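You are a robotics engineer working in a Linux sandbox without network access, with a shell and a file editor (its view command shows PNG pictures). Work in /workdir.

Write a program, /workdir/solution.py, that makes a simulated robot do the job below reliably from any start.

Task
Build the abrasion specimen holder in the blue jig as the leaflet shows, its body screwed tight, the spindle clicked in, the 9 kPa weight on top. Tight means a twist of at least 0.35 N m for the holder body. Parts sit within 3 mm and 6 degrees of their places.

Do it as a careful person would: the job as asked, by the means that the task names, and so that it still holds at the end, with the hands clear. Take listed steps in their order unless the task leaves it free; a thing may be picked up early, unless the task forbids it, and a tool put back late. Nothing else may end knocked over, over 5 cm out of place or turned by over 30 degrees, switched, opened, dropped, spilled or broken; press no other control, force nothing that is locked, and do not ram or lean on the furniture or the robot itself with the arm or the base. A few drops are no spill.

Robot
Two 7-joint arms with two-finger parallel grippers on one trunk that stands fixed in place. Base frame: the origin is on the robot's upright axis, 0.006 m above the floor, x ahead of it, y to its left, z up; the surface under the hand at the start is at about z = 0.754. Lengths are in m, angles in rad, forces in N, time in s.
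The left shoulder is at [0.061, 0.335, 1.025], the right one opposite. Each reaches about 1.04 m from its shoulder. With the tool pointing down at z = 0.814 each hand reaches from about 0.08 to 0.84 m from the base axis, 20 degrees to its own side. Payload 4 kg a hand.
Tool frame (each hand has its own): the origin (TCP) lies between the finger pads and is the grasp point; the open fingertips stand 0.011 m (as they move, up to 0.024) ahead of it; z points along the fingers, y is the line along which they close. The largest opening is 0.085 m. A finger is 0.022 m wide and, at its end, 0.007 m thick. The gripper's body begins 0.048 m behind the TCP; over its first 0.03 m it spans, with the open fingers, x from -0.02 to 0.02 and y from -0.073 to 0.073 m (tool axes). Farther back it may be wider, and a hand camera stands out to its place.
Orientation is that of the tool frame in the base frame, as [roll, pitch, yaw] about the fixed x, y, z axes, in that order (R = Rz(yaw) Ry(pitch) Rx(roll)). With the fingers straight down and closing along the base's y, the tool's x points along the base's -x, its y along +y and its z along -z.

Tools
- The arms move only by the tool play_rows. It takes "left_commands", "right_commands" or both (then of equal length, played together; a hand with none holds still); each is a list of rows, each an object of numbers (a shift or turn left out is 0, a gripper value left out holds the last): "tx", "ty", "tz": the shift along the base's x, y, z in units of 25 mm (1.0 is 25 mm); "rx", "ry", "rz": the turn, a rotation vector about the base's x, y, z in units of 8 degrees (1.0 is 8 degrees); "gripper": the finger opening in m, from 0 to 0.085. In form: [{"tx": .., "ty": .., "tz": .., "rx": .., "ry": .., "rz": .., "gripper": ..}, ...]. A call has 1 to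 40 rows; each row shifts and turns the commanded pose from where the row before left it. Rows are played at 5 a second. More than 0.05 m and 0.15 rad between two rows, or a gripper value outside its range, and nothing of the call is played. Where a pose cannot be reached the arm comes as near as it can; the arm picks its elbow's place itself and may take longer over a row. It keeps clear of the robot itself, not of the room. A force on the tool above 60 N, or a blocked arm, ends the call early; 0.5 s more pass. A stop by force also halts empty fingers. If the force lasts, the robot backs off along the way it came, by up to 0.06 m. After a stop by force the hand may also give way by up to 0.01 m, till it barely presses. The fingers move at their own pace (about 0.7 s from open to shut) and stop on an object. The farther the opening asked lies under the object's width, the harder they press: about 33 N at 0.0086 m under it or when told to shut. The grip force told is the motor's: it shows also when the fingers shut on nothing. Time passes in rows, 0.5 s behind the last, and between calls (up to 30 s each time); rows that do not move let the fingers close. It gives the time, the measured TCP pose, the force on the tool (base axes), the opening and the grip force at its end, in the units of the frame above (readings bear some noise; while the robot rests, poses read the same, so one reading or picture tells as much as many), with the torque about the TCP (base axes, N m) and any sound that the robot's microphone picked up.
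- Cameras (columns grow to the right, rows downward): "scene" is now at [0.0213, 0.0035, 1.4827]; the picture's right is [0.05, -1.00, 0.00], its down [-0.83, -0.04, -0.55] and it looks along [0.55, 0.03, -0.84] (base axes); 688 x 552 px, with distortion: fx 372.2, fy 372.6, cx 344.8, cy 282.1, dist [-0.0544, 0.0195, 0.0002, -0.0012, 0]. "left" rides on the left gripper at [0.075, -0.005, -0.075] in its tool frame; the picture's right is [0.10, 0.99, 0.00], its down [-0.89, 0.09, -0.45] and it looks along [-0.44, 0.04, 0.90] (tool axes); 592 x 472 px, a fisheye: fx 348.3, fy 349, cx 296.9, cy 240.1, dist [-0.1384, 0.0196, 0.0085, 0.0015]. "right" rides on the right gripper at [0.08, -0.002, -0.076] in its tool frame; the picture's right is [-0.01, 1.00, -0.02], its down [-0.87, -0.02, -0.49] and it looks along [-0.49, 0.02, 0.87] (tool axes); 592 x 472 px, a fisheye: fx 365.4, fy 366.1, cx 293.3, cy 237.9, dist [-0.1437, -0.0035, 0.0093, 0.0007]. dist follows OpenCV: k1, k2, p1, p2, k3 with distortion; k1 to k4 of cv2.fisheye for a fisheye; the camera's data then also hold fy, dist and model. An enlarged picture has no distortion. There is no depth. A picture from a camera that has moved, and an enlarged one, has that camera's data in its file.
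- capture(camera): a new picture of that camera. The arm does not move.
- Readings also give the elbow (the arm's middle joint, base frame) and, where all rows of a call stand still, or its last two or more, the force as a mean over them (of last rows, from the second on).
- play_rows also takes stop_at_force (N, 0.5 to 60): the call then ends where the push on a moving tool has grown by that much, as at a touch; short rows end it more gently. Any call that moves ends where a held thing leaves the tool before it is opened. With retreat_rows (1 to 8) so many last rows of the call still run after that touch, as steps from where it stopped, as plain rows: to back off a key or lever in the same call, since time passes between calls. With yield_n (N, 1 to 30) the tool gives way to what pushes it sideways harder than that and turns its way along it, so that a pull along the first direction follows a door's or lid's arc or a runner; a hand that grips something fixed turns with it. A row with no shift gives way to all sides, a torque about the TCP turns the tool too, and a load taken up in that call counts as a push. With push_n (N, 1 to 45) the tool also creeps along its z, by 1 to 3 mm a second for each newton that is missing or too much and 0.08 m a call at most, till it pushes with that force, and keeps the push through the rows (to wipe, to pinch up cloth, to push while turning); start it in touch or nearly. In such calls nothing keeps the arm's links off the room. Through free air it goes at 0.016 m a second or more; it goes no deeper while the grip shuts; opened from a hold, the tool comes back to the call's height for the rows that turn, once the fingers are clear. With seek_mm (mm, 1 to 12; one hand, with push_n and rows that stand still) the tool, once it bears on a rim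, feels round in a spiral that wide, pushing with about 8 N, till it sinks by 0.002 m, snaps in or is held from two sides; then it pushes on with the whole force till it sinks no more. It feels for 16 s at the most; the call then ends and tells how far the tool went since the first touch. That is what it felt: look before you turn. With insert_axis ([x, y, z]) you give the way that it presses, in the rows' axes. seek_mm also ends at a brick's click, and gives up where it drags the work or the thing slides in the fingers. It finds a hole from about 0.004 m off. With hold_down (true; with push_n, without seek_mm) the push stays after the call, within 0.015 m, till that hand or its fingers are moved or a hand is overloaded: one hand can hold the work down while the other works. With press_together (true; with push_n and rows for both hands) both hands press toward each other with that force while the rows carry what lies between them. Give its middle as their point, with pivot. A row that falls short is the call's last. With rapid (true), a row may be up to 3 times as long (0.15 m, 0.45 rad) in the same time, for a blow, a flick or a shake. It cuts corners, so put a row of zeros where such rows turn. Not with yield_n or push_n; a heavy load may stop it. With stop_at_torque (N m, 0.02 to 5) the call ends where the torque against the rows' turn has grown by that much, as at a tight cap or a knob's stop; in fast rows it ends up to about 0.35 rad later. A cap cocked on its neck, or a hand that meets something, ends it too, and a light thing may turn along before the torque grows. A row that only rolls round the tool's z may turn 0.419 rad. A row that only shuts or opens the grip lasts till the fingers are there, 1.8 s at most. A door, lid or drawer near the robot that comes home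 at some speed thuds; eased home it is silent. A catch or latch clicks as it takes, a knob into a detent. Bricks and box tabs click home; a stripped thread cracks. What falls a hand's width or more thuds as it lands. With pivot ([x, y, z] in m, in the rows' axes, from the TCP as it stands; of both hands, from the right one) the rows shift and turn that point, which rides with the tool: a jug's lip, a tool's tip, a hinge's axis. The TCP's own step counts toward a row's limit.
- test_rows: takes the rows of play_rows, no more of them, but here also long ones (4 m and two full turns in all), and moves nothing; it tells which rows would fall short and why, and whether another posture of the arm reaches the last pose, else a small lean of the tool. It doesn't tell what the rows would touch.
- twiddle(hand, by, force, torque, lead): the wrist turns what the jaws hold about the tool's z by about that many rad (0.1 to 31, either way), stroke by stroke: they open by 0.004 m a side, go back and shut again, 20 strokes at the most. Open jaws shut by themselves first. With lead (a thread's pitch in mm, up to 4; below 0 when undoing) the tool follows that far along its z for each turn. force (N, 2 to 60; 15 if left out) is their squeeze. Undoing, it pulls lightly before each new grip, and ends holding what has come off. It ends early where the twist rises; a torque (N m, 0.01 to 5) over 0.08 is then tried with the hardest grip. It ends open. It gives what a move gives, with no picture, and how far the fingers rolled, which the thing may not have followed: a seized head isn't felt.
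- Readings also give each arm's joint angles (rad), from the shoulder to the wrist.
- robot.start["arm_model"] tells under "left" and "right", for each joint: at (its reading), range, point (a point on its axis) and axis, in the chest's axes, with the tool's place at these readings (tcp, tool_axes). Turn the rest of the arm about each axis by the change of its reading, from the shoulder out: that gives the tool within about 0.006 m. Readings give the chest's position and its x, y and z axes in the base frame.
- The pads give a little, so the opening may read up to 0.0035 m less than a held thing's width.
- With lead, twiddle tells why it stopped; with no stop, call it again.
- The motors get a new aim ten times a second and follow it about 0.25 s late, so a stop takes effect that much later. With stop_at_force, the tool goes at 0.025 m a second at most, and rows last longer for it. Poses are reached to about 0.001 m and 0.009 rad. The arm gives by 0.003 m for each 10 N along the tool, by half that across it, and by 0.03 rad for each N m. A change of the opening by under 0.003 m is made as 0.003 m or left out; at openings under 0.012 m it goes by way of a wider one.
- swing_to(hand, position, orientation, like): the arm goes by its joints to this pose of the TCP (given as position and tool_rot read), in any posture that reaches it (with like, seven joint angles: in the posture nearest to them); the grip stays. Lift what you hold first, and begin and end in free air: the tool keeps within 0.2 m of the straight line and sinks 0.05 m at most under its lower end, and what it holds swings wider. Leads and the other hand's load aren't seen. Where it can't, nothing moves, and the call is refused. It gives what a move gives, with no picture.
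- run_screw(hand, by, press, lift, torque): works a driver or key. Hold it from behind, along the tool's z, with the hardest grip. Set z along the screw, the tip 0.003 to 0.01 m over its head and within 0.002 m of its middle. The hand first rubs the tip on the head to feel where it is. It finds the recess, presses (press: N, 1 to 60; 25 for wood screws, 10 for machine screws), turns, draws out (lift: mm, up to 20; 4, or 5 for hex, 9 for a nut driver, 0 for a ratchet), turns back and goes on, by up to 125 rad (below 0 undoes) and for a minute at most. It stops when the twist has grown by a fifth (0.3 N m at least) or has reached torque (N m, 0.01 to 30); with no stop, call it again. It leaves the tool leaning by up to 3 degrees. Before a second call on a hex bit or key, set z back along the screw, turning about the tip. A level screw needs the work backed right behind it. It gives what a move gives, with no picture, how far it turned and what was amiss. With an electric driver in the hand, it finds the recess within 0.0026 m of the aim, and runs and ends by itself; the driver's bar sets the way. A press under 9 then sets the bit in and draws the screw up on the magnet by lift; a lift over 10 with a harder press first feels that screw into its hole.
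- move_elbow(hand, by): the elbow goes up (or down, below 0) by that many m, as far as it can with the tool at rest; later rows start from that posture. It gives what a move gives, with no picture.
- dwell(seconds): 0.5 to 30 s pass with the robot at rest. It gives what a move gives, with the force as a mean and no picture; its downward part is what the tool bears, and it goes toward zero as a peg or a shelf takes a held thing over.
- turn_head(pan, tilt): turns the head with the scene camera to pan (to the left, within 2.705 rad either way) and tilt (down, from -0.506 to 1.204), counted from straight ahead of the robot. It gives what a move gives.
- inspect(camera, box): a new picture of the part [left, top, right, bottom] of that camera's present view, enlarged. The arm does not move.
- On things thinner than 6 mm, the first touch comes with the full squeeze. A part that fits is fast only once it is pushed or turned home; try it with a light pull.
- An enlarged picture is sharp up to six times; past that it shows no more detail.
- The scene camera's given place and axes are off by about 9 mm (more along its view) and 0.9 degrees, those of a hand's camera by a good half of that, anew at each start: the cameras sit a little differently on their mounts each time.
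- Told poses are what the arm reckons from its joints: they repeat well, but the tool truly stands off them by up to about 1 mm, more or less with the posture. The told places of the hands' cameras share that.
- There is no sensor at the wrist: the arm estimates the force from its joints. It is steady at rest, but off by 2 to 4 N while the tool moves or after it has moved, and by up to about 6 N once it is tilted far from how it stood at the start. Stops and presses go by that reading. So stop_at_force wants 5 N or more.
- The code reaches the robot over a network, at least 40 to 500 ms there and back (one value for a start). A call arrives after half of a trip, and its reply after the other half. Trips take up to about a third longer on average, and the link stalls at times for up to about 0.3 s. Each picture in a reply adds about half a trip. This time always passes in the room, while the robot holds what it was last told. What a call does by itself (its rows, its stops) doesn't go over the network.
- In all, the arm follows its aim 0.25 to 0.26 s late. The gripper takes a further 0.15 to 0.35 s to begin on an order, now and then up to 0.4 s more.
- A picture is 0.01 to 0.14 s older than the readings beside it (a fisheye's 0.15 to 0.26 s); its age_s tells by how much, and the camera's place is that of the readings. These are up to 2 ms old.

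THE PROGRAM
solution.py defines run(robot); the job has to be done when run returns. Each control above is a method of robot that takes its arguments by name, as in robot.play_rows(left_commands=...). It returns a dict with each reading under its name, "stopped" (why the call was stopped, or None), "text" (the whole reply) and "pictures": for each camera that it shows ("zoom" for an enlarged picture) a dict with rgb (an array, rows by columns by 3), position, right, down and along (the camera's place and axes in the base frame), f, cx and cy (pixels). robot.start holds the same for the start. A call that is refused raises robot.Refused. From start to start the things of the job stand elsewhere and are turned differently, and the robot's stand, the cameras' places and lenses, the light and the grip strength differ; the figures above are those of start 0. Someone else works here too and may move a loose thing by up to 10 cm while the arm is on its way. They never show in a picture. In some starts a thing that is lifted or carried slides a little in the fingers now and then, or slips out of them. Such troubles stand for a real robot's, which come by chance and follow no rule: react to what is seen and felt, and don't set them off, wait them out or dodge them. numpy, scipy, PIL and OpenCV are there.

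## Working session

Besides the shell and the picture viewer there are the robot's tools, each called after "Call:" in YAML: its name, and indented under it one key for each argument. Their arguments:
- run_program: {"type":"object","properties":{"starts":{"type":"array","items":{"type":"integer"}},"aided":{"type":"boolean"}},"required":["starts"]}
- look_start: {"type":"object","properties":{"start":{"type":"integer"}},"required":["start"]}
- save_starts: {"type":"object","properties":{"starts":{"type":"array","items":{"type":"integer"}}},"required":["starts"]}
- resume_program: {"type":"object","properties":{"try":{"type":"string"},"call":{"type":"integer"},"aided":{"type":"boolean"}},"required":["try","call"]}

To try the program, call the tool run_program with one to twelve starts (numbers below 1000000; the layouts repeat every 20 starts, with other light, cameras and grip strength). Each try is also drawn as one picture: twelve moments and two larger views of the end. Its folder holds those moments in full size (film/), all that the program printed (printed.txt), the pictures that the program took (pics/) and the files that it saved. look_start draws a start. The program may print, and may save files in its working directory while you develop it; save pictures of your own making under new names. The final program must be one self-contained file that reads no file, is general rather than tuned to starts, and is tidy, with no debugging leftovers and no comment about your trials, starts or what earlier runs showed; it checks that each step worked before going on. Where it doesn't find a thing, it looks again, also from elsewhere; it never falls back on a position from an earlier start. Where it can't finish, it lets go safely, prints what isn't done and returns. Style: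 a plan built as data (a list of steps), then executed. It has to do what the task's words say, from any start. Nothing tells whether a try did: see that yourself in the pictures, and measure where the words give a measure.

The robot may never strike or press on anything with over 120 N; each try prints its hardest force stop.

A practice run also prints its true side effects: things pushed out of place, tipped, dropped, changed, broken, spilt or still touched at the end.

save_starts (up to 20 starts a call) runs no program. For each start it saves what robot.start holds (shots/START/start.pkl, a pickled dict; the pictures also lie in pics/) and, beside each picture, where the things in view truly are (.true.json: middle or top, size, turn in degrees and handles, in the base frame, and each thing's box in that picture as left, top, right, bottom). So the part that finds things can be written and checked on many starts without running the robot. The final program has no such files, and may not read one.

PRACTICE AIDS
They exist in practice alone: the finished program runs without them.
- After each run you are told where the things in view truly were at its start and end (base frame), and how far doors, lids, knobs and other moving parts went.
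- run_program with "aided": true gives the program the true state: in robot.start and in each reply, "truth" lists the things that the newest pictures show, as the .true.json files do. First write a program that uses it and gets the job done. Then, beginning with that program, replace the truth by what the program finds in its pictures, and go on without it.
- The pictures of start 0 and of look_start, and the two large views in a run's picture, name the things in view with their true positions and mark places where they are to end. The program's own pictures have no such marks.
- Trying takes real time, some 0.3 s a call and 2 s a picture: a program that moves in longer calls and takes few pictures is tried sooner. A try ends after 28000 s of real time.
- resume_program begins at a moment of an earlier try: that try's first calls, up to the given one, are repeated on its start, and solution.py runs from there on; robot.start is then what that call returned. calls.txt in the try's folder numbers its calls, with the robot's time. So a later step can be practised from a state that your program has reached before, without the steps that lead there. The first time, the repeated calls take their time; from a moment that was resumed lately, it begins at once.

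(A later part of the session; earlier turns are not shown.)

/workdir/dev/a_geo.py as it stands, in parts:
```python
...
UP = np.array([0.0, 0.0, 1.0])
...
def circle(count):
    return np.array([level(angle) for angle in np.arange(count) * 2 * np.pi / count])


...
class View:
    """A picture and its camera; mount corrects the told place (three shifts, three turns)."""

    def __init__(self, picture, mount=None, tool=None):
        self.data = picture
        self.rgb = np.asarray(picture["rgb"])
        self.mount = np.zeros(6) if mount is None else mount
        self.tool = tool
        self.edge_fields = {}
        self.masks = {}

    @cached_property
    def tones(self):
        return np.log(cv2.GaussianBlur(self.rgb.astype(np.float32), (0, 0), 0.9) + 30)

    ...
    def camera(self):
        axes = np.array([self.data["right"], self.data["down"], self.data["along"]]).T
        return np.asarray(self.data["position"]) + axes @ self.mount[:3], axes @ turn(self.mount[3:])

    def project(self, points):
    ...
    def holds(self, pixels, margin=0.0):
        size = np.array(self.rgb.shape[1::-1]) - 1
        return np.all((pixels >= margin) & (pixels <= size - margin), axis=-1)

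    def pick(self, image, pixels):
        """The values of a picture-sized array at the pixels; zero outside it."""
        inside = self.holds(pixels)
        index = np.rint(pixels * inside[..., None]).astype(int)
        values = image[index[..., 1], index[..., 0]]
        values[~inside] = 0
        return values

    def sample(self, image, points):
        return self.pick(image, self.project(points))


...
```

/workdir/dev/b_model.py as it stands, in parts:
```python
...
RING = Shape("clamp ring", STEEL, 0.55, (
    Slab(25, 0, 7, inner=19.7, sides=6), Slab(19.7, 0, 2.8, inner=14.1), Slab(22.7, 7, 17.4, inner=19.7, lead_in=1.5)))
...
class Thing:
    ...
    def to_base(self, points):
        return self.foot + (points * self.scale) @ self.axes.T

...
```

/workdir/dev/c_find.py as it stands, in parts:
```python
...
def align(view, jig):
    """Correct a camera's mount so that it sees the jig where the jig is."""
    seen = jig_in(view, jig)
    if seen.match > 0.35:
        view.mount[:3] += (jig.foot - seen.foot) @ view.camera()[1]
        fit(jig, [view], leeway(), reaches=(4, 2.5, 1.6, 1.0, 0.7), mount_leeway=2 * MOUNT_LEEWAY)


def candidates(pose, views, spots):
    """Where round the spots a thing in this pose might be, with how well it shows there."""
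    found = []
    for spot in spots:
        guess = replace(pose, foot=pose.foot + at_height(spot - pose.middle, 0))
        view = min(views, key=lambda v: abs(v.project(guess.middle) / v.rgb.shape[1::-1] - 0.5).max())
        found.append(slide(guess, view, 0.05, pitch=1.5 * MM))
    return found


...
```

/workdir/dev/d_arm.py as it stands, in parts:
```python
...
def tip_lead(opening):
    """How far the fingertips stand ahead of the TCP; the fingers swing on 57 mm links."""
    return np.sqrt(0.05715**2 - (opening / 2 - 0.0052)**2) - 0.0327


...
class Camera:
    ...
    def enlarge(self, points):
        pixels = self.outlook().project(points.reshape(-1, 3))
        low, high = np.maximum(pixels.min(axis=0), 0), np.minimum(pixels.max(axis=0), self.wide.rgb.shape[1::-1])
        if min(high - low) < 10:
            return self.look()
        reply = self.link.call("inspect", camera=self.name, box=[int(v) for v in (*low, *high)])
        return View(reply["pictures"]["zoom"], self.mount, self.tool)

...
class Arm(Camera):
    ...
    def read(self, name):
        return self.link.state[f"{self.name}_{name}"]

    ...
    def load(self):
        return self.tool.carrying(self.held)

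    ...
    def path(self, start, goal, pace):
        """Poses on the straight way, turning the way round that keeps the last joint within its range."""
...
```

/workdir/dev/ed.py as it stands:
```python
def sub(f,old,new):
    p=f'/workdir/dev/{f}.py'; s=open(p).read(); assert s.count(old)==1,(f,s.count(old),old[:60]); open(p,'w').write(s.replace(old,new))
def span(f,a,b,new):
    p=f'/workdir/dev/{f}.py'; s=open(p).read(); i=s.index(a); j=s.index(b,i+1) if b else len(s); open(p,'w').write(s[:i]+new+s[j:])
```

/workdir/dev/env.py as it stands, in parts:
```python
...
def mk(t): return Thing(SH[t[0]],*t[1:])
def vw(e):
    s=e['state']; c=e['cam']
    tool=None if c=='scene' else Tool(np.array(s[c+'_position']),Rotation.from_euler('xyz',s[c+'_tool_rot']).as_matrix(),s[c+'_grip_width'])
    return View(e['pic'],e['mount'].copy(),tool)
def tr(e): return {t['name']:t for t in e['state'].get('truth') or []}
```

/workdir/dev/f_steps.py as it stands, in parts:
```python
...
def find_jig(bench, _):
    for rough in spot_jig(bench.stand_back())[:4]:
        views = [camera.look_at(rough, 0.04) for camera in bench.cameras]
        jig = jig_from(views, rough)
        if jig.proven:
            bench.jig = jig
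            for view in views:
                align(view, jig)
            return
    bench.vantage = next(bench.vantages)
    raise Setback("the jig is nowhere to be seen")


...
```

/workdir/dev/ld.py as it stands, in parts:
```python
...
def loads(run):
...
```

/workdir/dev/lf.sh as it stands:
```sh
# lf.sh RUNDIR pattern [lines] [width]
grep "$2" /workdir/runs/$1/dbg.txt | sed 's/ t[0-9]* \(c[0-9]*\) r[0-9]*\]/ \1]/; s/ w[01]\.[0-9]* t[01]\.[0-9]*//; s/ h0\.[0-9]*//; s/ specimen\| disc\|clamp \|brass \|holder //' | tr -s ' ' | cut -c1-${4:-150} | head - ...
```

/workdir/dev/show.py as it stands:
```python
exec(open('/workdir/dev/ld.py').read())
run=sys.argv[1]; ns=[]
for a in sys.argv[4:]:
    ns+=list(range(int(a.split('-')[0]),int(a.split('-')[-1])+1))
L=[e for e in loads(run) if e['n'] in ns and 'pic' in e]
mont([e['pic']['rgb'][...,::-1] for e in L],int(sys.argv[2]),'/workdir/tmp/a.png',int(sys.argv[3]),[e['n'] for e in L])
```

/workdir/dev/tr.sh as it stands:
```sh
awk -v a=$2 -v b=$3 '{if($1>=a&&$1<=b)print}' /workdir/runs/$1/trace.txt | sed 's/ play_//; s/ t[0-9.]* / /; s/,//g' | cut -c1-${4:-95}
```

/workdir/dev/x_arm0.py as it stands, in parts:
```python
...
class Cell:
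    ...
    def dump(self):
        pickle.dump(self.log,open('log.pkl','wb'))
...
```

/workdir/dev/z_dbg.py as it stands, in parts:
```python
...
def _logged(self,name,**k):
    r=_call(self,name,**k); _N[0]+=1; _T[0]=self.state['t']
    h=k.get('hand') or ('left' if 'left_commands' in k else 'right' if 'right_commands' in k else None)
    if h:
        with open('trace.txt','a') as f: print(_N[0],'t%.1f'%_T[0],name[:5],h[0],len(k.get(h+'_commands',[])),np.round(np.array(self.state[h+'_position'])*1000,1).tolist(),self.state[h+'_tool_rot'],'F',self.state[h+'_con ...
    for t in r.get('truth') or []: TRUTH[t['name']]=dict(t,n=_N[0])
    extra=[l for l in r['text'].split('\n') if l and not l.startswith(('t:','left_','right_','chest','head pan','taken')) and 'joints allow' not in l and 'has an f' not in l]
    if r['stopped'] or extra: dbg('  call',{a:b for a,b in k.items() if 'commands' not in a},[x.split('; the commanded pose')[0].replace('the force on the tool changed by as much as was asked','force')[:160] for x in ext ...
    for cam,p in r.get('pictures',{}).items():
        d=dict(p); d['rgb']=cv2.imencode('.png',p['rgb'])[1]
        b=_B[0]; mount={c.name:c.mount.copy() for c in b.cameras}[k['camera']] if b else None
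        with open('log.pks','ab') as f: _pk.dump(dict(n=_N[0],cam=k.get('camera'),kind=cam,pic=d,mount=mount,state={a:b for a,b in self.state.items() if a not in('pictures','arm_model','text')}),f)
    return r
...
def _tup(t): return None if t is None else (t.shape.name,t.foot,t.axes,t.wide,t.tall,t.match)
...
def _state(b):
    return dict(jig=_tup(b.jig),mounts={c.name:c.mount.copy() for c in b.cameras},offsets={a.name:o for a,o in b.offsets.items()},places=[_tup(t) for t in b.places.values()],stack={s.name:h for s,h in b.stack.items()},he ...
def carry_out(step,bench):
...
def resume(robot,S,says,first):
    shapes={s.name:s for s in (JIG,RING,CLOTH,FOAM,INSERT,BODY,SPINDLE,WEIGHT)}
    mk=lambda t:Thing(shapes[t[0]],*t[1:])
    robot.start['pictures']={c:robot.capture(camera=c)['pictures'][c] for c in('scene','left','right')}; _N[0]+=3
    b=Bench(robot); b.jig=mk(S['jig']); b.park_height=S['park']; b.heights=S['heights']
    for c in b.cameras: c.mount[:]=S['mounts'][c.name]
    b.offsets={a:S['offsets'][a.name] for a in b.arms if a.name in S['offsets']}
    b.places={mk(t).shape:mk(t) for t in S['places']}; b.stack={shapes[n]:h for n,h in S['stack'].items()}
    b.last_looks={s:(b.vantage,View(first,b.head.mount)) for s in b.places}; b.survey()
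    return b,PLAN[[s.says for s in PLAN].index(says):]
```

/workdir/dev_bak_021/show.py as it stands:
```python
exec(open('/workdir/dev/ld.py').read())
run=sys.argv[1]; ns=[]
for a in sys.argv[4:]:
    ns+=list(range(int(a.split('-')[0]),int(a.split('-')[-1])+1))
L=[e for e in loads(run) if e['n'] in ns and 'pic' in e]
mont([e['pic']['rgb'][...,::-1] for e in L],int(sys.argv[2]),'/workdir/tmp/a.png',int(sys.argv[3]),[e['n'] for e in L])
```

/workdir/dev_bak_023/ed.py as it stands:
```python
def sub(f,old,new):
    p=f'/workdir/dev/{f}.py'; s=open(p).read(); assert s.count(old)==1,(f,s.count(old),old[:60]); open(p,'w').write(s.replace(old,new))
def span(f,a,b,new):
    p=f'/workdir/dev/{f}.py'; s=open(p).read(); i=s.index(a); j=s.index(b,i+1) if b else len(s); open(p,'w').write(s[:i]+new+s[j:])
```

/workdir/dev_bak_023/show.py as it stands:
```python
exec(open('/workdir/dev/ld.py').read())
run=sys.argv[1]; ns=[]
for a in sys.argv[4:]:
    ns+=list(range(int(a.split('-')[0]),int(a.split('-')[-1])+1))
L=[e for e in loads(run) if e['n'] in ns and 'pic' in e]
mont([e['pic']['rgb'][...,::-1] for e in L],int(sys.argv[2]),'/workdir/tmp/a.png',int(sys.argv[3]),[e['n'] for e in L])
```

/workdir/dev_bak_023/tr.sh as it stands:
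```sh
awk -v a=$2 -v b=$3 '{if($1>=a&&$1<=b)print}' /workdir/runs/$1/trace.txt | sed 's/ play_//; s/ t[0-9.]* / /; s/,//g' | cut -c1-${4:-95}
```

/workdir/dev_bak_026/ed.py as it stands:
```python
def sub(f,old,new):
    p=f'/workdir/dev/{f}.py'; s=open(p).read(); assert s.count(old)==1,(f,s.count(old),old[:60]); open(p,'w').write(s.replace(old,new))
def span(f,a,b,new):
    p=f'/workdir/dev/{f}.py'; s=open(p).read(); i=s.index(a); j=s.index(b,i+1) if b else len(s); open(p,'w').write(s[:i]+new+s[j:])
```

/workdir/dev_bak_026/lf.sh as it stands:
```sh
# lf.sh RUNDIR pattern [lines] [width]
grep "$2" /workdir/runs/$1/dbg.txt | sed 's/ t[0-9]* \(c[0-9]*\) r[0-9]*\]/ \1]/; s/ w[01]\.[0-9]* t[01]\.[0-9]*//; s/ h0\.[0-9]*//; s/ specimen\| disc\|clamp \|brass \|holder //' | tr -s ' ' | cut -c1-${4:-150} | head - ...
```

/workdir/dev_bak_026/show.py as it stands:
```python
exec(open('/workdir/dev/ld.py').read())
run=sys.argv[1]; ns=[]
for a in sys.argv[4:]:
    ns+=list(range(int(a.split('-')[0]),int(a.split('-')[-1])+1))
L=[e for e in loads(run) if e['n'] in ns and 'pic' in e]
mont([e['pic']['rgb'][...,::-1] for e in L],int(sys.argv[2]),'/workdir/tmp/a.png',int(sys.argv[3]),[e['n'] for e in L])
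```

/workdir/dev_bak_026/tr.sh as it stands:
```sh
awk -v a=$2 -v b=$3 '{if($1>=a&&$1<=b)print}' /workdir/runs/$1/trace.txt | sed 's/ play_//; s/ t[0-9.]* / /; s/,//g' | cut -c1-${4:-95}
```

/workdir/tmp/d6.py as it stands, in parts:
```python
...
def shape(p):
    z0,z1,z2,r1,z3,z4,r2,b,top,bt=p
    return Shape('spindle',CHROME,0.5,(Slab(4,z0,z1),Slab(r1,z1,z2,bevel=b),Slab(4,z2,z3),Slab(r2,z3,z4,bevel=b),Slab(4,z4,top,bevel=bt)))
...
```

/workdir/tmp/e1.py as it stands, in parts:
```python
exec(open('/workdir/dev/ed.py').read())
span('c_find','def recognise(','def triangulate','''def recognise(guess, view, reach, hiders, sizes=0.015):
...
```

Call:
run_program:
  starts: [46,53,40,42,59,44]
  aided: true

```text
start 46: the program ran to its end; ended at 658 s after 437 calls; force stops 0; side effects: none; picture: runs/031_start46/film.png
truly, at the start (base frame, m): clamp ring middle [0.267, 0.023, 0.658], turned 25.0 degrees; cloth specimen middle [0.333, 0.234, 0.673], turned -67.0 degrees; foam disc middle [0.309, 0.289, 0.674], turned -67.0 degrees; brass insert middle [0.215, 0.244, 0.662], turned -118.0 degrees; thin loading weight middle [0.263, 0.101, 0.66], turned 162.0 degrees; holder body middle [0.487, 0.119, 0.668], turned 167.0 degrees; holder spindle middle [0.351, 0.191, 0.713], turned -46.0 degrees; conical flask middle [0.528, 0.51, 0.717], turned 45.0 degrees; thick loading weight middle [0.348, -0.116, 0.664], turned -128.0 degrees; leaflet middle [0.658, 0.12, 0.772], turned -82.0 degrees; label middle [0.32, 0.506, 0.719], turned -83.0 degrees; label feeder middle [0.359, 0.511, 0.685], turned -83.0 degrees; blue mailer right inner wall middle [0.392, 0.648, 0.651], turned to 0.0 degrees (shut 90.0, open 0.0); leaflet middle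 [0.62, 0.818, 0.772], turned -83.0 degrees; blue mailer right wall top middle [0.371, 0.669, 0.651], turned to 0.0 degrees (shut 90.0, open 0.0); disc stand middle [0.328, 0.244, 0.664], turned -67.0 degrees
truly, at the end (base frame, m): clamp ring middle [0.403, 0.087, 0.668], turned 36.0 degrees; thin loading weight middle [0.402, 0.087, 0.767], turned 162.0 degrees; holder body middle [0.403, 0.087, 0.687], turned -88.0 degrees; holder spindle middle [0.403, 0.087, 0.74], turned -54.0 degrees; label middle [0.32, 0.506, 0.719], turned -83.0 degrees; label feeder middle [0.359, 0.511, 0.685], turned -83.0 degrees; conical flask middle [0.528, 0.51, 0.717], turned 45.0 degrees
truly, parts that move: blue mailer right inner wall turns from 90 (shut) to 0 (open) degrees: 0 at the start, 0 to 0 on the way, 0 at the end; blue mailer right wall top turns from 90 (shut) to 0 (open) degrees: 0 at the start, 0 to 0 on the way, 0 at the end; blue mailer right front ear turns from 90 (shut) to 0 (open) degrees: -0 at the start, -0 to -0 on the way, -0 at the end; blue mailer right outer wall turns from 90 (shut) to 0 (open) degrees: -0 at the start, -0 to -0 on the way, -0 at the end; blue mailer front wall turns from 90 (shut) to 0 (open) degrees: 0 at the start, 0 to 0 on the way, 0 at the end
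While trying to set the brass insert on the foam: the brass insert is not where it was seen.
While trying to stand the spindle in the body: the hand did not get to its place.
The holder is built.

start 53: the program ran to its end; ended at 566 s after 398 calls; force stops 0; side effects: none; picture: runs/031_start53/film.png
truly, at the start (base frame, m): clamp ring middle [0.313, -0.12, 0.826], turned -163.0 degrees; cloth specimen middle [0.488, 0.091, 0.842], turned -119.0 degrees; foam disc middle [0.521, 0.151, 0.843], turned -119.0 degrees; brass insert middle [0.38, -0.146, 0.83], turned -176.0 degrees; thin loading weight middle [0.353, -0.025, 0.828], turned 107.0 degrees; holder body middle [0.435, -0.275, 0.837], turned -50.0 degrees; holder spindle middle [0.462, 0.044, 0.884], turned -119.0 degrees; disc stand middle [0.494, 0.102, 0.832], turned -119.0 degrees; thick loading weight middle [0.359, -0.383, 0.833], turned -152.0 degrees; leaflet middle [0.734, -0.174, 0.954], turned -107.0 degrees; label middle [0.584, 0.381, 0.895], turned -103.0 degrees; label feeder middle [0.627, 0.371, 0.856], turned -103.0 degrees
truly, at the end (base frame, m): clamp ring middle [0.497, -0.14, 0.836], turned -164.0 degrees; thin loading weight middle [0.497, -0.14, 0.941], turned 97.0 degrees; holder body middle [0.497, -0.14, 0.856], turned 54.0 degrees; holder spindle middle [0.497, -0.14, 0.912], turned -149.0 degrees; thick loading weight middle [0.359, -0.383, 0.833], turned -152.0 degrees; label middle [0.584, 0.381, 0.895], turned -103.0 degrees; blue mailer right inner wall middle [0.471, 0.553, 0.819], turned to 0.0 degrees (shut 90.0, open 0.0); blue mailer right wall top middle [0.497, 0.574, 0.819], turned to 0.0 degrees (shut 90.0, open 0.0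); blue mailer right outer wall middle [0.523, 0.596, 0.819], turned to -0.0 degrees (shut 90.0, open 0.0); label feeder middle [0.627, 0.371, 0.856], turned -103.0 degrees; blue mailer right back ear middle [0.584, 0.537, 0.819], turned to 0.0 degrees (shut 90.0, open 0.0); blue mailer right front ear middle [0.476, 0.667, 0.819], turned to -0.0 degrees (shut 90.0, open 0.0)
truly, parts that move: blue mailer right inner wall turns from 90 (shut) to 0 (open) degrees: 0 at the start, 0 to 0 on the way, 0 at the end; blue mailer right wall top turns from 90 (shut) to 0 (open) degrees: 0 at the start, 0 to 0 on the way, 0 at the end; blue mailer right outer wall turns from 90 (shut) to 0 (open) degrees: -0 at the start, -0 to -0 on the way, -0 at the end; blue mailer right back ear turns from 90 (shut) to 0 (open) degrees: 0 at the start, 0 to 0 on the way, 0 at the end; blue mailer right front ear turns from 90 (shut) to 0 (open) degrees: -0 at the start, -0 to -0 on the way, -0 at the end; blue mailer right lid wing turns from 90 (shut) to 0 (open) degrees: 0 at the start, 0 to 0 on the way, 0 at the end
The holder is built.

start 40: the program ran to its end; ended at 556 s after 380 calls; force stops 0; side effects: none; picture: runs/031_start40/film.png
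truly, at the start (base frame, m): clamp ring middle [0.434, 0.087, 0.763], turned 32.0 degrees; cloth specimen middle [0.583, 0.218, 0.78], turned -99.0 degrees; foam disc middle [0.594, 0.284, 0.781], turned -99.0 degrees; brass insert middle [0.384, 0.18, 0.768], turned -34.0 degrees; thin loading weight middle [0.607, -0.146, 0.765], turned -100.0 degrees; holder body middle [0.513, -0.147, 0.775], turned -165.0 degrees; holder spindle middle [0.575, 0.165, 0.824], turned -99.0 degrees; small spray bottle middle [0.674, 0.444, 0.874], turned 84.0 degrees; label middle [0.444, 0.554, 0.834], turned -80.0 degrees; label feeder middle [0.489, 0.562, 0.794], turned -80.0 degrees; disc stand middle [0.585, 0.23, 0.77], turned -99.0 degrees; thick loading weight middle [0.537, -0.243, 0.77], turned -66.0 degrees; leaflet middle [0.843, 0.088, 0.896], turned -92.0 degrees
truly, at the end (base frame, m): clamp ring middle [0.568, 0.037, 0.774], turned 39.0 degrees; thin loading weight middle [0.568, 0.037, 0.884], turned -80.0 degrees; holder body middle [0.568, 0.037, 0.795], turned -68.0 degrees; holder spindle middle [0.568, 0.037, 0.854], turned -109.0 degrees; label middle [0.444, 0.554, 0.834], turned -80.0 degrees; label feeder middle [0.489, 0.562, 0.794], turned -80.0 degrees; small spray bottle middle [0.674, 0.444, 0.874], turned 84.0 degrees
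truly, parts that move: blue mailer right lid wing turns from 90 (shut) to 0 (open) degrees: 0 at the start, 0 to 0 on the way, 0 at the end
The holder is built.

start 42: the program ran to its end; ended at 1177 s after 782 calls; force stops 0; side effects: none; picture: runs/031_start42/film.png
truly, at the start (base frame, m): clamp ring middle [0.257, 0.02, 0.835], turned 139.0 degrees; cloth specimen middle [0.447, 0.183, 0.852], turned -79.0 degrees; foam disc middle [0.434, 0.245, 0.853], turned -79.0 degrees; brass insert middle [0.297, -0.084, 0.839], turned -25.0 degrees; thin loading weight middle [0.407, -0.152, 0.837], turned -60.0 degrees; holder body middle [0.344, 0.289, 0.846], turned -141.0 degrees; holder spindle middle [0.437, 0.114, 0.892], turned 10.0 degrees; disc stand middle [0.444, 0.194, 0.842], turned -79.0 degrees; thick loading weight middle [0.301, -0.278, 0.842], turned -60.0 degrees; lab beaker middle [0.47, -0.375, 0.876], turned 148.0 degrees; leaflet middle [0.721, -0.028, 0.967], turned -98.0 degrees
truly, at the end (base frame, m): clamp ring middle [0.438, -0.026, 0.846], turned 139.0 degrees; thin loading weight middle [0.438, -0.026, 0.96], turned -37.0 degrees; holder body middle [0.438, -0.026, 0.868], turned -118.0 degrees; holder spindle middle [0.438, -0.026, 0.929], turned 65.0 degrees; label middle [0.499, 0.532, 0.905], turned -100.0 degrees; lab beaker middle [0.47, -0.375, 0.876], turned 148.0 degrees; label feeder middle [0.544, 0.524, 0.865], turned -100.0 degrees; thick loading weight middle [0.301, -0.278, 0.842], turned -60.0 degrees; disc stand middle [0.444, 0.194, 0.842], turned -79.0 degrees
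While trying to lay the foam disc on the cloth: the foam disc is not seen between the fingers.
While trying to lay the foam disc on the cloth: the foam disc is not seen between the fingers.
While trying to lay the foam disc on the cloth: the foam disc is not seen between the fingers.
While trying to lay the foam disc on the cloth: the foam disc is not seen between the fingers.
While trying to lay the foam disc on the cloth: the foam disc is not seen between the fingers.
While trying to lay the foam disc on the cloth: the foam disc is not seen between the fingers.
While trying to lay the foam disc on the cloth: the foam disc is not seen between the fingers.
While trying to stand the spindle in the body: the hand did not get to its place.
While trying to stand the spindle in the body: the hand did not get to its place.
While trying to put the 9 kPa weight on the spindle: stopped in row 5 (right hand): the held thing left the tool; the commanded pose is now the measured one.
The holder is built.

start 59: the program ran to its end; ended at 598 s after 374 calls; force stops 0; side effects: none; picture: runs/031_start59/film.png
truly, at the start (base frame, m): clamp ring middle [0.743, 0.183, 0.737], turned -80.0 degrees; cloth specimen middle [0.561, 0.132, 0.755], turned -84.0 degrees; foam disc middle [0.554, 0.2, 0.756], turned -84.0 degrees; brass insert middle [0.451, 0.161, 0.742], turned 20.0 degrees; thin loading weight middle [0.503, -0.008, 0.739], turned -14.0 degrees; holder body middle [0.415, 0.001, 0.749], turned -116.0 degrees; holder spindle middle [0.567, 0.079, 0.801], turned -84.0 degrees; disc stand middle [0.56, 0.145, 0.744], turned -84.0 degrees; label middle [0.643, 0.489, 0.806], turned -99.0 degrees; steel wash pot middle [0.545, -0.248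, 0.79], turned -152.0 degrees; label feeder middle [0.687, 0.482, 0.767], turned -99.0 degrees; thick loading weight middle [0.454, -0.303, 0.744], turned -113.0 degrees; lab bottle middle [0.899, 0.243, 0.802], turned 16.0 degrees
truly, at the end (base frame, m): clamp ring middle [0.585, -0.065, 0.748], turned -99.0 degrees; cloth specimen middle [0.563, -0.168, 0.729], turned 161.0 degrees; foam disc middle [0.554, 0.2, 0.756], turned -84.0 degrees; brass insert middle [0.451, 0.161, 0.742], turned 20.0 degrees; thin loading weight middle [0.503, -0.008, 0.739], turned -14.0 degrees; holder body middle [0.415, 0.001, 0.749], turned -116.0 degrees; holder spindle middle [0.567, 0.079, 0.801], turned -84.0 degrees; thick loading weight middle [0.454, -0.303, 0.744], turned -113.0 degrees; label middle [0.643, 0.489, 0.806], turned -99.0 degrees; steel wash pot middle [0.546, -0.252, 0.79], turned -151.0 degrees
While trying to lay the cloth specimen in the ring: the cloth specimen is not seen between the fingers.
While trying to lay the cloth specimen in the ring: the hand did not get to its place.
While trying to lay the cloth specimen in the ring: the hand did not get to its place.
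While trying to lay the cloth specimen in the ring: the hand did not get to its place.
While trying to lay the cloth specimen in the ring: the hand did not get to its place.
While trying to lay the cloth specimen in the ring: the hand did not get to its place.
While trying to lay the cloth specimen in the ring: stopped in row 5 (right hand): the held thing left the tool; the commanded pose is now the measured one.
While trying to lay the cloth specimen in the ring: the cloth specimen is not where it was seen.
Not done: lay the cloth specimen in the ring; lay the foam disc on the cloth; set the brass insert on the foam; set the holder body on the ring; screw the holder body tight; stand the spindle in the body; click the spindle home; put the 9 kPa weight on the spindle.

start 44: the program ran to its end; ended at 787 s after 472 calls; force stops 0; side effects: none; picture: runs/031_start44/film.png
truly, at the start (base frame, m): clamp ring middle [0.652, -0.232, 0.765], turned 38.0 degrees; cloth specimen middle [0.575, 0.051, 0.781], turned -120.0 degrees; foam disc middle [0.608, 0.108, 0.782], turned -120.0 degrees; brass insert middle [0.787, -0.342, 0.769], turned -71.0 degrees; thin loading weight middle [0.656, 0.237, 0.767], turned 119.0 degrees; holder body middle [0.588, -0.081, 0.776], turned -41.0 degrees; holder spindle middle [0.549, 0.007, 0.824], turned -114.0 degrees; label middle [0.627, 0.382, 0.834], turned -84.0 degrees; disc stand middle [0.581, 0.062, 0.771], turned -120.0 degrees; label feeder middle [0.671, 0.387, 0.795], turned -84.0 degrees; thick loading weight middle [0.654, -0.383, 0.772], turned -106.0 degrees; blue mailer right inner wall middle [0.48, 0.527, 0.758], turned to 0.0 degrees (shut 90.0, open 0.0)
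truly, at the end (base frame, m): clamp ring middle [0.713, -0.124, 0.775], turned 35.0 degrees; thin loading weight middle [0.713, -0.124, 0.883], turned 1.0 degrees; holder body middle [0.713, -0.124, 0.796], turned -60.0 degrees; holder spindle middle [0.713, -0.124, 0.854], turned -154.0 degrees; blue mailer right inner wall middle [0.48, 0.527, 0.758], turned to 0.0 degrees (shut 90.0, open 0.0); label middle [0.627, 0.382, 0.834], turned -84.0 degrees; blue mailer right wall top middle [0.487, 0.56, 0.758], turned to 0.0 degrees (shut 90.0, open 0.0); blue mailer right front ear middle [0.411, 0.619, 0.758], turned to -0.0 degrees (shut 90.0, open 0.0); blue mailer right outer wall middle [0.493, 0.594, 0.758], turned to -0.0 degrees (shut 90.0, open 0.0)
truly, parts that move: blue mailer right inner wall turns from 90 (shut) to 0 (open) degrees: 0 at the start, 0 to 0 on the way, 0 at the end; blue mailer right wall top turns from 90 (shut) to 0 (open) degrees: 0 at the start, 0 to 0 on the way, 0 at the end; blue mailer right front ear turns from 90 (shut) to 0 (open) degrees: -0 at the start, -0 to -0 on the way, -0 at the end; blue mailer right outer wall turns from 90 (shut) to 0 (open) degrees: -0 at the start, -0 to -0 on the way, -0 at the end; blue mailer right lid wing turns from 90 (shut) to 0 (open) degrees: 0 at the start, 0 to 0 on the way, 0 at the end; blue mailer right back ear turns from 90 (shut) to 0 (open) degrees: 0 at the start, 0 to 0 on the way, 0 at the end
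While trying to put the 9 kPa weight on the spindle: stopped in row 8 (right hand): the held thing left the tool; the commanded pose is now the measured one.
The holder is built.
```

```bash
cd /workdir; sh dev/lf.sh 031_start42 "outline\|measure foam\|call\|SETB" 60 200 | grep -v "stopped in row.*force" | sed -n '4,16p;36,48p'; N=$(grep "outline" runs/031_start42/dbg.txt | sed -n '4,11p' | sed 's/\[\([0-9]*\).*/\1/'); python dev/show.py 031_start42 8 200 $N
```

```text
[169 c24] measure foam m0.92 at [434.6 245.8 850.5] tilt 0.0 err [ 0.6 0.8 -0.9] ttilt 0
[179 c24] outline False 0.00
[179 c24] SETBACK the foam is not seen between the fingers ['lay_in', 'fetch', 'see_in_hand']
[180 c24] outline False 0.00
[204 c26] measure foam m0.95 at [434.4 246.6 850.4] tilt 0.0 err [ 0.4 1.6 -1. ] ttilt 0
[211 c26] outline False 0.00
[211 c26] SETBACK the foam is not seen between the fingers ['lay_in', 'fetch', 'see_in_hand']
[212 c26] outline False 0.00
[235 c27] measure foam m0.94 at [435. 246.1 850.3] tilt 0.0 err [ 0. 1.1 -1.1] ttilt 0
[242 c28] outline False 0.00
[242 c28] SETBACK the foam is not seen between the fingers ['lay_in', 'fetch', 'see_in_hand']
[243 c28] outline False 0.00
[267 c29] measure foam m0.95 at [435.3 244.8 850.3] tilt 0.0 err [ 0.3 0.8 -1.2] ttilt 0
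[511 c40] call {'stop_at_torque': 0.55} ['stopped in row 3 (left hand): the torque grew by the amount asked']
[536 c43] call {} ['left hand out of reach, approached as far as the arm can: row 4 (row 4: joint 1 at its end (1 is at the shoulder); short by 0.019 m and 0.017 rad)']
[536 c43] SETBACK the hand did not get to its place ['set_in', 'lower', 'line_up', 'travel', 'move']
[575 c45] call {} ['left hand out of reach, approached as far as the arm can: row 5 (row 5: joint 1 at its end (1 is at the shoulder); short by 0.013 m and 0.087 rad)']
[575 c45] SETBACK the hand did not get to its place ['set_in', 'lower', 'line_up', 'travel', 'move']
[704 c81] call {'push_n': 30, 'insert_axis': [0, 0, -1]} ['heard: snap']
[731 c83] call {} ['stopped in row 5 (right hand): the held thing left the tool']
[731 c83] SETBACK stopped in row 5 (right hand): the held thing left the tool; the commanded pose is now the measured one ['set_in', 'lower', 'line_up', 'travel', 'move']
```

View /workdir/tmp/a.png

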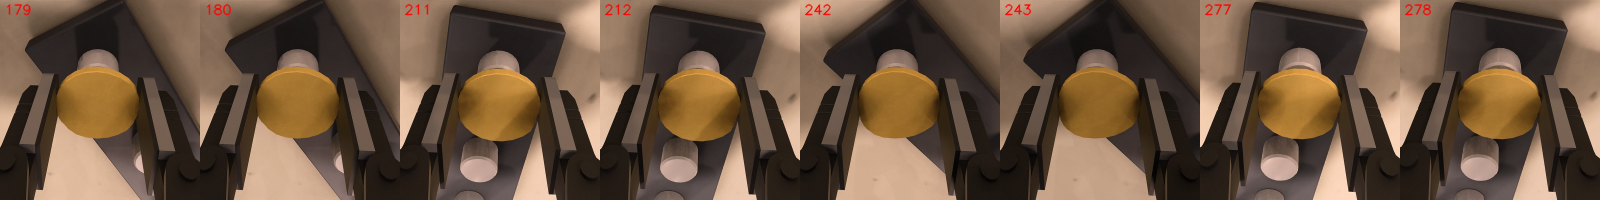

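```bash
cd /workdir && cat > tmp/w1.py <<'E'
exec(open('/workdir/dev/env.py').read())
import os
out=[]
def lr(px): 
    px=np.log(np.asarray(px,float).reshape(-1,3)+1); return np.median(np.c_[px[:,0]-px[:,1],px[:,1]-px[:,2]],axis=0)
for d in sorted(glob.glob('/workdir/runs/019_start*')+glob.glob('/workdir/runs/03[01]_start*')):
    run=os.path.basename(d); L=loads(run); P={e['n']:e for e in L if 'pic' in e}
    for cam in ('left','right'):
        W=[e for e in L if e.get('kind')==cam][0]; R={}
        for e in L:
            if e.get('tag')=='inhand' and e['n'] in P and P[e['n']]['cam']==cam:
                t=mk(e['thing']); v=vw(P[e['n']]); s=t.shape.slabs[-1 if t.shape is RING else 0]
                R[t.shape.name]=v.sample(v.rgb,t.to_base(circle(30)*(2*s.outer+s.inner)/3+UP*s.high))
        out.append((run,cam,W['pic']['rgb'],R))
pickle.dump(out,open('/workdir/tmp/casts.pkl','wb'))
E
python tmp/w1.py; cat > tmp/w2.py <<'E'
exec(open('/workdir/dev/env.py').read())
np.set_printoptions(precision=3,suppress=True)
def lr(px): 
    px=np.log(np.asarray(px,float).reshape(-1,3)+1); return np.median(np.c_[px[:,0]-px[:,1],px[:,1]-px[:,2]],axis=0)
D=pickle.load(open('/workdir/tmp/casts.pkl','rb'))
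def med(rgb):
    p=cv2.blur(rgb.astype(np.float32),(5,5)).reshape(-1,3); return lr(p[(p.min(1)>25)&(p.max(1)<235)])
def dark(rgb):
    p=cv2.blur(rgb.astype(np.float32),(5,5)).reshape(-1,3); return lr(p[(p.min(1)>18)&(p.max(1)<90)])
def fingers(rgb):
    p=cv2.blur(rgb.astype(np.float32),(5,5))[330:].reshape(-1,3); return lr(p[(p.min(1)>12)&(p.max(1)<80)])
for name in ('9 kPa weight','clamp ring','foam disc','brass insert','cloth specimen'):
    S=[d for d in D if name in d[3]]; y=np.array([lr(d[3][name]) for d in S])
    print(name,len(S),'raw',y.mean(0),y.std(0),*[(f.__name__,(y-np.array([f(d[2]) for d in S])).std(0)) for f in (med,dark,fingers)])
for f in (med,dark,fingers): a=np.array([f(d[2]) for d in D]); print(f.__name__,a.mean(0),a.std(0),a.min(0),a.max(0))
E
python tmp/w2.py
```

```text
9 kPa weight 17 raw [-0.    -0.001] [0.053 0.044] ('med', array([0.06 , 0.059])) ('dark', array([0.056, 0.06 ])) ('fingers', array([0.06 , 0.061]))
clamp ring 21 raw [ 0.001 -0.006] [0.049 0.04 ] ('med', array([0.055, 0.071])) ('dark', array([0.054, 0.071])) ('fingers', array([0.055, 0.074]))
foam disc 18 raw [0.113 0.737] [0.077 0.167] ('med', array([0.097, 0.176])) ('dark', array([0.095, 0.176])) ('fingers', array([0.098, 0.174]))
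brass insert 17 raw [0.252 0.918] [0.106 0.163] ('med', array([0.116, 0.182])) ('dark', array([0.112, 0.179])) ('fingers', array([0.114, 0.183]))
cloth specimen 20 raw [1.139 0.147] [0.201 0.318] ('med', array([0.206, 0.35 ])) ('dark', array([0.208, 0.348])) ('fingers', array([0.212, 0.349]))
med [0.028 0.047] [0.053 0.063] [-0.082 -0.054] [0.121 0.208]
dark [0.021 0.007] [0.06  0.066] [-0.113 -0.121] [0.144 0.15 ]
fingers [0.031 0.031] [0.068 0.071] [-0.13  -0.106] [0.189 0.212]
```

```bash
cd /workdir && cat > tmp/w3.py <<'E'
exec(open('/workdir/dev/env.py').read())
np.set_printoptions(precision=2,suppress=True,linewidth=200)
def lr(px): 
    px=np.log(np.asarray(px,float).reshape(-1,3)+1); return np.median(np.c_[px[:,0]-px[:,1],px[:,1]-px[:,2],px.mean(1)],axis=0)
def fing(v):
    t=v.tool; pts=np.array([(0.0115,s*(t.opening/2+0.004),tip_lead(t.opening)-b) for s in(-1,1) for b in np.linspace(0.005,0.03,12)])
    px=v.project(t.to_base(pts)); ok=v.holds(px,2)
    return lr(v.pick(cv2.blur(v.rgb,(3,3)),px[ok])) if ok.sum()>5 else None
for run in ('031_start42','031_start40'):
  L=loads(run)
  for cam in ('left','right'):
    o=[(e['n'],e['kind'][0],fing(vw(e))) for e in L if 'pic' in e and e['cam']==cam]
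    o=[x for x in o if x[2] is not None]
    print(run,cam,*[f'{n}{k}{h}' for n,k,h in o[::max(1,len(o)//9)]])
E
python tmp/w3.py; python dev/show.py 031_start42 6 266 5-7 160-162 166-169 | tail -1
```

```text
031_start42 left 5l[0.04 0.22 4.35] 130l[0.05 0.23 4.17] 179z[0.2  0.15 4.58] 232z[0.2  0.16 4.54] 292l[0.05 0.23 4.24] 354z[0.19 0.15 4.5 ] 403l[0.05 0.23 4.23] 562z[0.21 0.19 4.48] 637z[0.23 0.24 4.36] 745l[0.05 0.23 4.19]
031_start42 right 6r[ 0.03 -0.02  4.84] 92r[ 0.03 -0.03  4.76] 220r[ 0.04 -0.04  4.74] 302r[ 0.03 -0.04  4.81] 404r[ 0.03 -0.04  4.76] 442z[0.15 0.1  4.71] 588r[ 0.04 -0.04  4.73] 624z[0.14 0.02 4.56] 730z[0.18 0.16 4.26] 767z[0.16 0.08 4.56]
031_start40 left 8l[-0.1   0.07  3.  ] 47l[-0.05  0.11  4.31] 128l[-0.06  0.11  4.26] 150z[-0.01  0.08  4.45] 167l[-0.06  0.1   4.29] 185z[0.   0.11 4.49] 206l[-0.06  0.1   4.25] 226z[-0.02  0.1   4.46] 244z[-0.03  0.1   4.4 ] 262z[-0.03  0.1   4.3 ] 326z[-0.01  0.1   4.32] 346z[-0.03  0.1   4.38]
031_start40 right 9r[-0.07  0.    2.95] 43r[-0.04 -0.01  4.25] 57z[-0.03  0.03  4.26] 75r[-0.06 -0.07  4.43] 106z[-0.03  0.04  4.31] 114z[-0.03  0.03  4.24] 123z[-0.03  0.01  4.36] 168r[-0.06 -0.07  4.29] 240r[-0.06 -0.07  4.39] 352r[-0.07 -0.07  4.4 ] 358z[-0.02  0.05  4.06] 371z[-0.01  0.06  4.26]
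```

View /workdir/tmp/a.png

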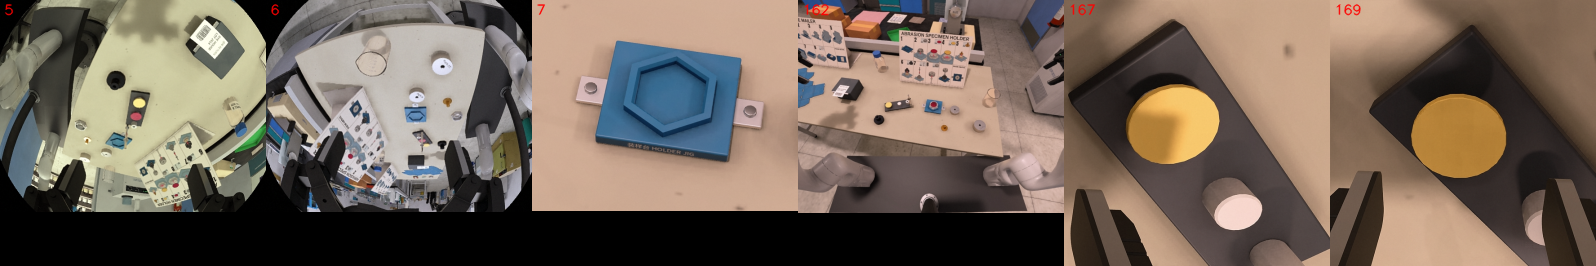

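```bash
cd /workdir && cat > tmp/w4.py <<'E'
exec(open('/workdir/dev/env.py').read())
import os
out={}
for d in sorted(glob.glob('/workdir/runs/019_start*')+glob.glob('/workdir/runs/03[01]_start*')):
    run=os.path.basename(d); L=loads(run); S=[e for e in L if e.get('tag')=='state'][1]['bench']
    for cam in ('scene','left','right'):
        e=[e for e in L if e.get('kind')=='zoom' and e['cam']==cam][0]; e['mount']=S['mounts'][cam]
        out[run,cam]=(e,S['jig'],[e for e in L if e.get('kind')=='scene'][0])
pickle.dump(out,open('/workdir/tmp/jigzooms.pkl','wb'))
E
python tmp/w4.py; cat > tmp/w5.py <<'E'
exec(open('/workdir/dev/env.py').read())
np.set_printoptions(precision=3,suppress=True,linewidth=200)
def lr(px): 
    px=np.log(np.asarray(px,float).reshape(-1,3)+1); return np.median(np.c_[px[:,0]-px[:,1],px[:,1]-px[:,2]],axis=0)
D=pickle.load(open('/workdir/tmp/casts.pkl','rb')); Z=pickle.load(open('/workdir/tmp/jigzooms.pkl','rb'))
def table(r,c): return lr(Z[r,c][0]['pic']['rgb'][::4,::4])
def tabs(r,c):
    v=vw(Z[r,c][0]); j=mk(Z[r,c][1]); return lr(v.sample(v.rgb,j.to_base(np.array([[s*x,y,-8] for s in(-1,1) for x in(54,60,66) for y in(-8,8)]))))
def plate(r,c):
    v=vw(Z[r,c][2]); return lr(v.sample(cv2.blur(v.rgb.astype(np.float32),(7,7)),np.array([[x,y,.72] for x in(.08,.1,.12) for y in np.linspace(-.2,.2,9)])))
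def wide(r,c): return lr(Z[r,c][2]['pic']['rgb'][::4,::4])
for name in ('9 kPa weight','clamp ring','foam disc'):
    S=[d for d in D if name in d[3]]; y=np.array([lr(d[3][name]) for d in S])
    print(name,len(S),'raw',y.std(0),*[f'{f.__name__} {(y-np.array([f(*d[:2]) for d in S])).std(0)}' for f in (table,tabs,plate,wide)])
for f in (table,tabs,plate,wide): a=np.array([f(*k) for k in Z]); print(f.__name__,a.mean(0),a.std(0),a.min(0),a.max(0),'within start',a.reshape(-1,3,2).std(1).mean(0))
E
python tmp/w5.py
```

```text
9 kPa weight 17 raw [0.053 0.044] table [0.022 0.038] tabs [0.014 0.018] plate [0.04 0.03] wide [0.037 0.029]
clamp ring 21 raw [0.049 0.04 ] table [0.03  0.033] tabs [0.023 0.034] plate [0.046 0.038] wide [0.044 0.035]
foam disc 18 raw [0.077 0.167] table [0.052 0.174] tabs [0.06  0.182] plate [0.047 0.162] wide [0.043 0.165]
table [0.044 0.156] [0.056 0.041] [-0.075  0.074] [0.184 0.253] within start [0.02  0.014]
tabs [-0.007 -0.019] [0.053 0.044] [-0.159 -0.154] [0.154 0.068] within start [0.021 0.022]
plate [ 0.002 -0.014] [0.064 0.042] [-0.108 -0.075] [0.166 0.069] within start [0. 0.]
wide [0.016 0.035] [0.061 0.038] [-0.086 -0.025] [0.179 0.111] within start [0. 0.]
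```

```bash
cd /workdir && python - <<'E'
exec(open('dev/ed.py').read())
sub('a_geo','''    """A picture and its camera; mount corrects the told place (three shifts, three turns)."""

    def __init__(self, picture, mount=None, tool=None):''','''    """A picture and its camera; mount corrects the told place (three shifts, three turns), gains the colour cast."""

    def __init__(self, picture, mount=None, tool=None, gains=1.0):''')
sub('a_geo','''        self.tool = tool
''','''        self.tool = tool
        self.gains = gains
''')
sub('a_geo','cv2.GaussianBlur(self.rgb.astype(np.float32), (0, 0), 0.9)','cv2.GaussianBlur((self.rgb * self.gains).astype(np.float32), (0, 0), 0.9)')
sub('d_arm','''        self.mount = np.zeros(6)
        self.wide''','''        self.mount = np.zeros(6)
        self.zoom_gains = 1.0
        self.wide''')
sub('d_arm','View(reply["pictures"]["zoom"], self.mount, self.tool)','View(reply["pictures"]["zoom"], self.mount, self.tool, self.zoom_gains)')
sub('c_find','''def candidates(''','''def white_balance(view, jig):
    """The gains that make the steel tabs on either side of the jig grey."""
    tabs = jig.to_base(np.array(list(itertools.product((-66, -60, -54, 54, 60, 66), (-8, 8), (-8,)))))
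    steel = view.sample(view.rgb, tabs) + 1.0
    return np.clip(np.median(steel.mean(axis=1, keepdims=True) / steel, axis=0), 0.85, 1.18)


def candidates(''')
sub('f_steps','''            for view in views:
                align(view, jig)
''','''            for camera, view in zip(bench.cameras, views):
                align(view, jig)
                camera.zoom_gains = white_balance(view, jig)
''')
sub('z_dbg',"mount=mount,state=","mount=mount,gains={c.name:c.zoom_gains for c in b.cameras}[k['camera']] if b else 1.0,state=")
sub('z_dbg',"return dict(jig=_tup(b.jig),","return dict(gains={c.name:c.zoom_gains for c in b.cameras},jig=_tup(b.jig),")
sub('z_dbg',"c.mount[:]=S['mounts'][c.name]","c.mount[:]=S['mounts'][c.name]; c.zoom_gains=S.get('gains',{}).get(c.name,1.0)")
sub('env',"return View(e['pic'],e['mount'].copy(),tool)","return View(e['pic'],e['mount'].copy(),tool,e.get('gains',1.0))")
E
t(){ sh dev/tr.sh $1 $2 $3 170 | sed 's/F \[.*\] g [0-9.]*//; s/\[-\?3.1[0-9]* /[/'; }; t 031_start42 521 536 | awk '$3>2'; grep -B1 "did not get" runs/031_start46/dbg.txt | cut -c1-220; n=$(grep -m1 "did not get" runs/031_start46/dbg.txt | sed 's/\[\([0-9]*\).*/\1/'); t 031_start46 $((n-14)) $n | awk '$3>2'
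```

```text
524 l 15 [396.2 182.9 1019.9] [0.002 0.522]  q [2.5 -0.49 1.67 1.78 0.5 1.34 -1.47]
526 l 5 [436.2 114.1 1000.0] [0.004 0.522]  q [2.84 -0.61 1.87 1.62 0.6 1.36 -1.58]
528 l 5 [436.7 115.7 974.4] [0.002 0.349]  q [2.84 -0.67 1.85 1.68 0.66 1.32 -1.47]
531 l 10 [437.6 114.7 939.1] [0.002 0.349]  q [2.87 -0.71 1.89 1.74 0.71 1.24 -1.51]
533 l 7 [437.7 114.7 959.3] [0.0 0.349]  q [2.85 -0.69 1.87 1.7 0.69 1.28 -1.48]
535 l 4 [437.1 114.9 1003.3] [0.0 0.349]  q [2.83 -0.64 1.82 1.61 0.63 1.39 -1.44]
536 l 7 [438.6 35.0 1008.1] [-0.002 0.255]  q [3.06 -0.86 1.64 1.45 0.86 1.6 -1.61]
[350 t510 c33 r553]   call {'stop_at_force': 10} ['left hand out of reach, approached as far as the arm can: row 7 (row 7: joint 1, 7 at its end (1 is at the shoulder); short by 0.006 m and 0.0 rad)']
[350 t510 c33 r553] SETBACK the hand did not get to its place ['set_in', 'fetch', 'move']
336 l 12 [359.4 449.9 1072.6] [0.396 1.909]  q [1.29 -0.6 1.41 1.76 0.21 1.4 -1.83]
341 l 10 [430.1 190.4 951.8] [-0.005 1.569]  q [2.64 -0.56 1.92 1.84 0.59 1.16 -2.5]
342 l 5 [429.6 191.0 834.9] [-0.003 1.571]  q [2.79 -0.73 2.14 2.0 0.82 0.88 -2.68]
344 l 5 [349.9 190.5 815.0] [-0.003 1.569]  q [2.85 -0.64 2.18 2.26 0.89 0.69 -2.89]
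346 l 5 [350.6 191.4 787.7] [-0.003 1.742]  q [2.98 -0.65 2.39 2.28 0.92 0.55 -3.06]
350 l 9 [352.4 191.7 765.8] [-0.002 1.742]  q [3.06 -0.68 2.52 2.28 0.94 0.47 -3.06]
```

```bash
cd /workdir && sh dev/lf.sh 031_start59 "outline\|measure cl\|call\|SETB\|grasp" 60 185 | sed "s/out of reach, approached as far as the arm can//; s/SETBACK the hand did not get to its place/SB/" | sed -n '6,34p'; N=$(grep "measure cloth" runs/031_start59/dbg.txt | sed -n '2p' | sed 's/\[\([0-9]*\).*/\1/'); M=$(grep "outline" runs/031_start59/dbg.txt | sed -n '2p' | sed 's/\[\([0-9]*\).*/\1/'); python dev/show.py 031_start59 5 320 $M $((N-9))-$((N-7)) $N
```

```text
[128 c23] call {'stop_at_force': 7} ['stopped in row 12 (left hand): force']
[138 c24] grasp left roll 1.61 lean 0.00 at -1 awk 0.17 
[145 c24] measure cloth m0.92 at [561.2 131.7 754. ] tilt 0.0 err [ 0.2 -0.3 -0.2] ttilt 0
[145 c24] grasp left roll 1.61 lean -0.00 at -1 awk 0.16 
[154 c24] outline True -0.13
[155 c24] outline True -0.13
[159 c24] outline False 0.00
[159 c24] SETBACK the cloth is not seen between the fingers ['lay_in', 'line_up', 'see_in_hand']
[160 c24] outline False 0.00
[187 c26] grasp right roll 1.07 lean 0.00 at 1 awk 0.54 
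[194 c27] measure cloth m0.90 at [ 563. -168.1 727.8] tilt 0.0 err [ 0. -0.1 -0.4] ttilt 180
[194 c27] grasp right roll 1.08 lean -0.00 at 2 awk 0.54 
[195 c27] SB ['lay_in', 'fetch', 'move']
[213 c28] grasp left roll 2.18 lean -0.00 at 2 awk 0.60 
[220 c28] measure cloth m0.88 at [ 562.3 -168.3 727.7] tilt 0.0 err [-0.7 -0.3 -0.4] ttilt 180
[220 c29] grasp left roll 2.18 lean -0.00 at 2 awk 0.62 
[221 c29] SB ['lay_in', 'fetch', 'move']
[239 c30] grasp right roll 1.08 lean -0.00 at 2 awk 0.64 
[246 c30] measure cloth m0.86 at [ 563.2 -167.9 727.6] tilt 0.0 err [ 0.2 0.1 -0.6] ttilt 180
[246 c30] grasp right roll 1.08 lean -0.00 at 2 awk 0.66 
[247 c30] SB ['lay_in', 'fetch', 'move']
[265 c31] grasp left roll 2.18 lean -0.00 at 2 awk 0.71 
[272 c32] measure cloth m0.88 at [ 562.4 -168.3 727.8] tilt 0.0 err [-0.6 -0.3 -0.4] ttilt 180
[272 c32] grasp left roll 2.18 lean -0.00 at 2 awk 0.73 
[273 c32] SB ['lay_in', 'fetch', 'move']
[291 c33] grasp right roll 1.08 lean -0.00 at 2 awk 0.73 
[298 c33] measure cloth m0.88 at [ 563.7 -169.2 725.4] tilt 0.3 err [ 0.7 -1.2 -2.8] ttilt 180
[298 c33] grasp right roll 1.08 lean 0.01 at 4 awk 0.73 
[299 c33] SB ['lay_in', 'fetch', 'move']
```

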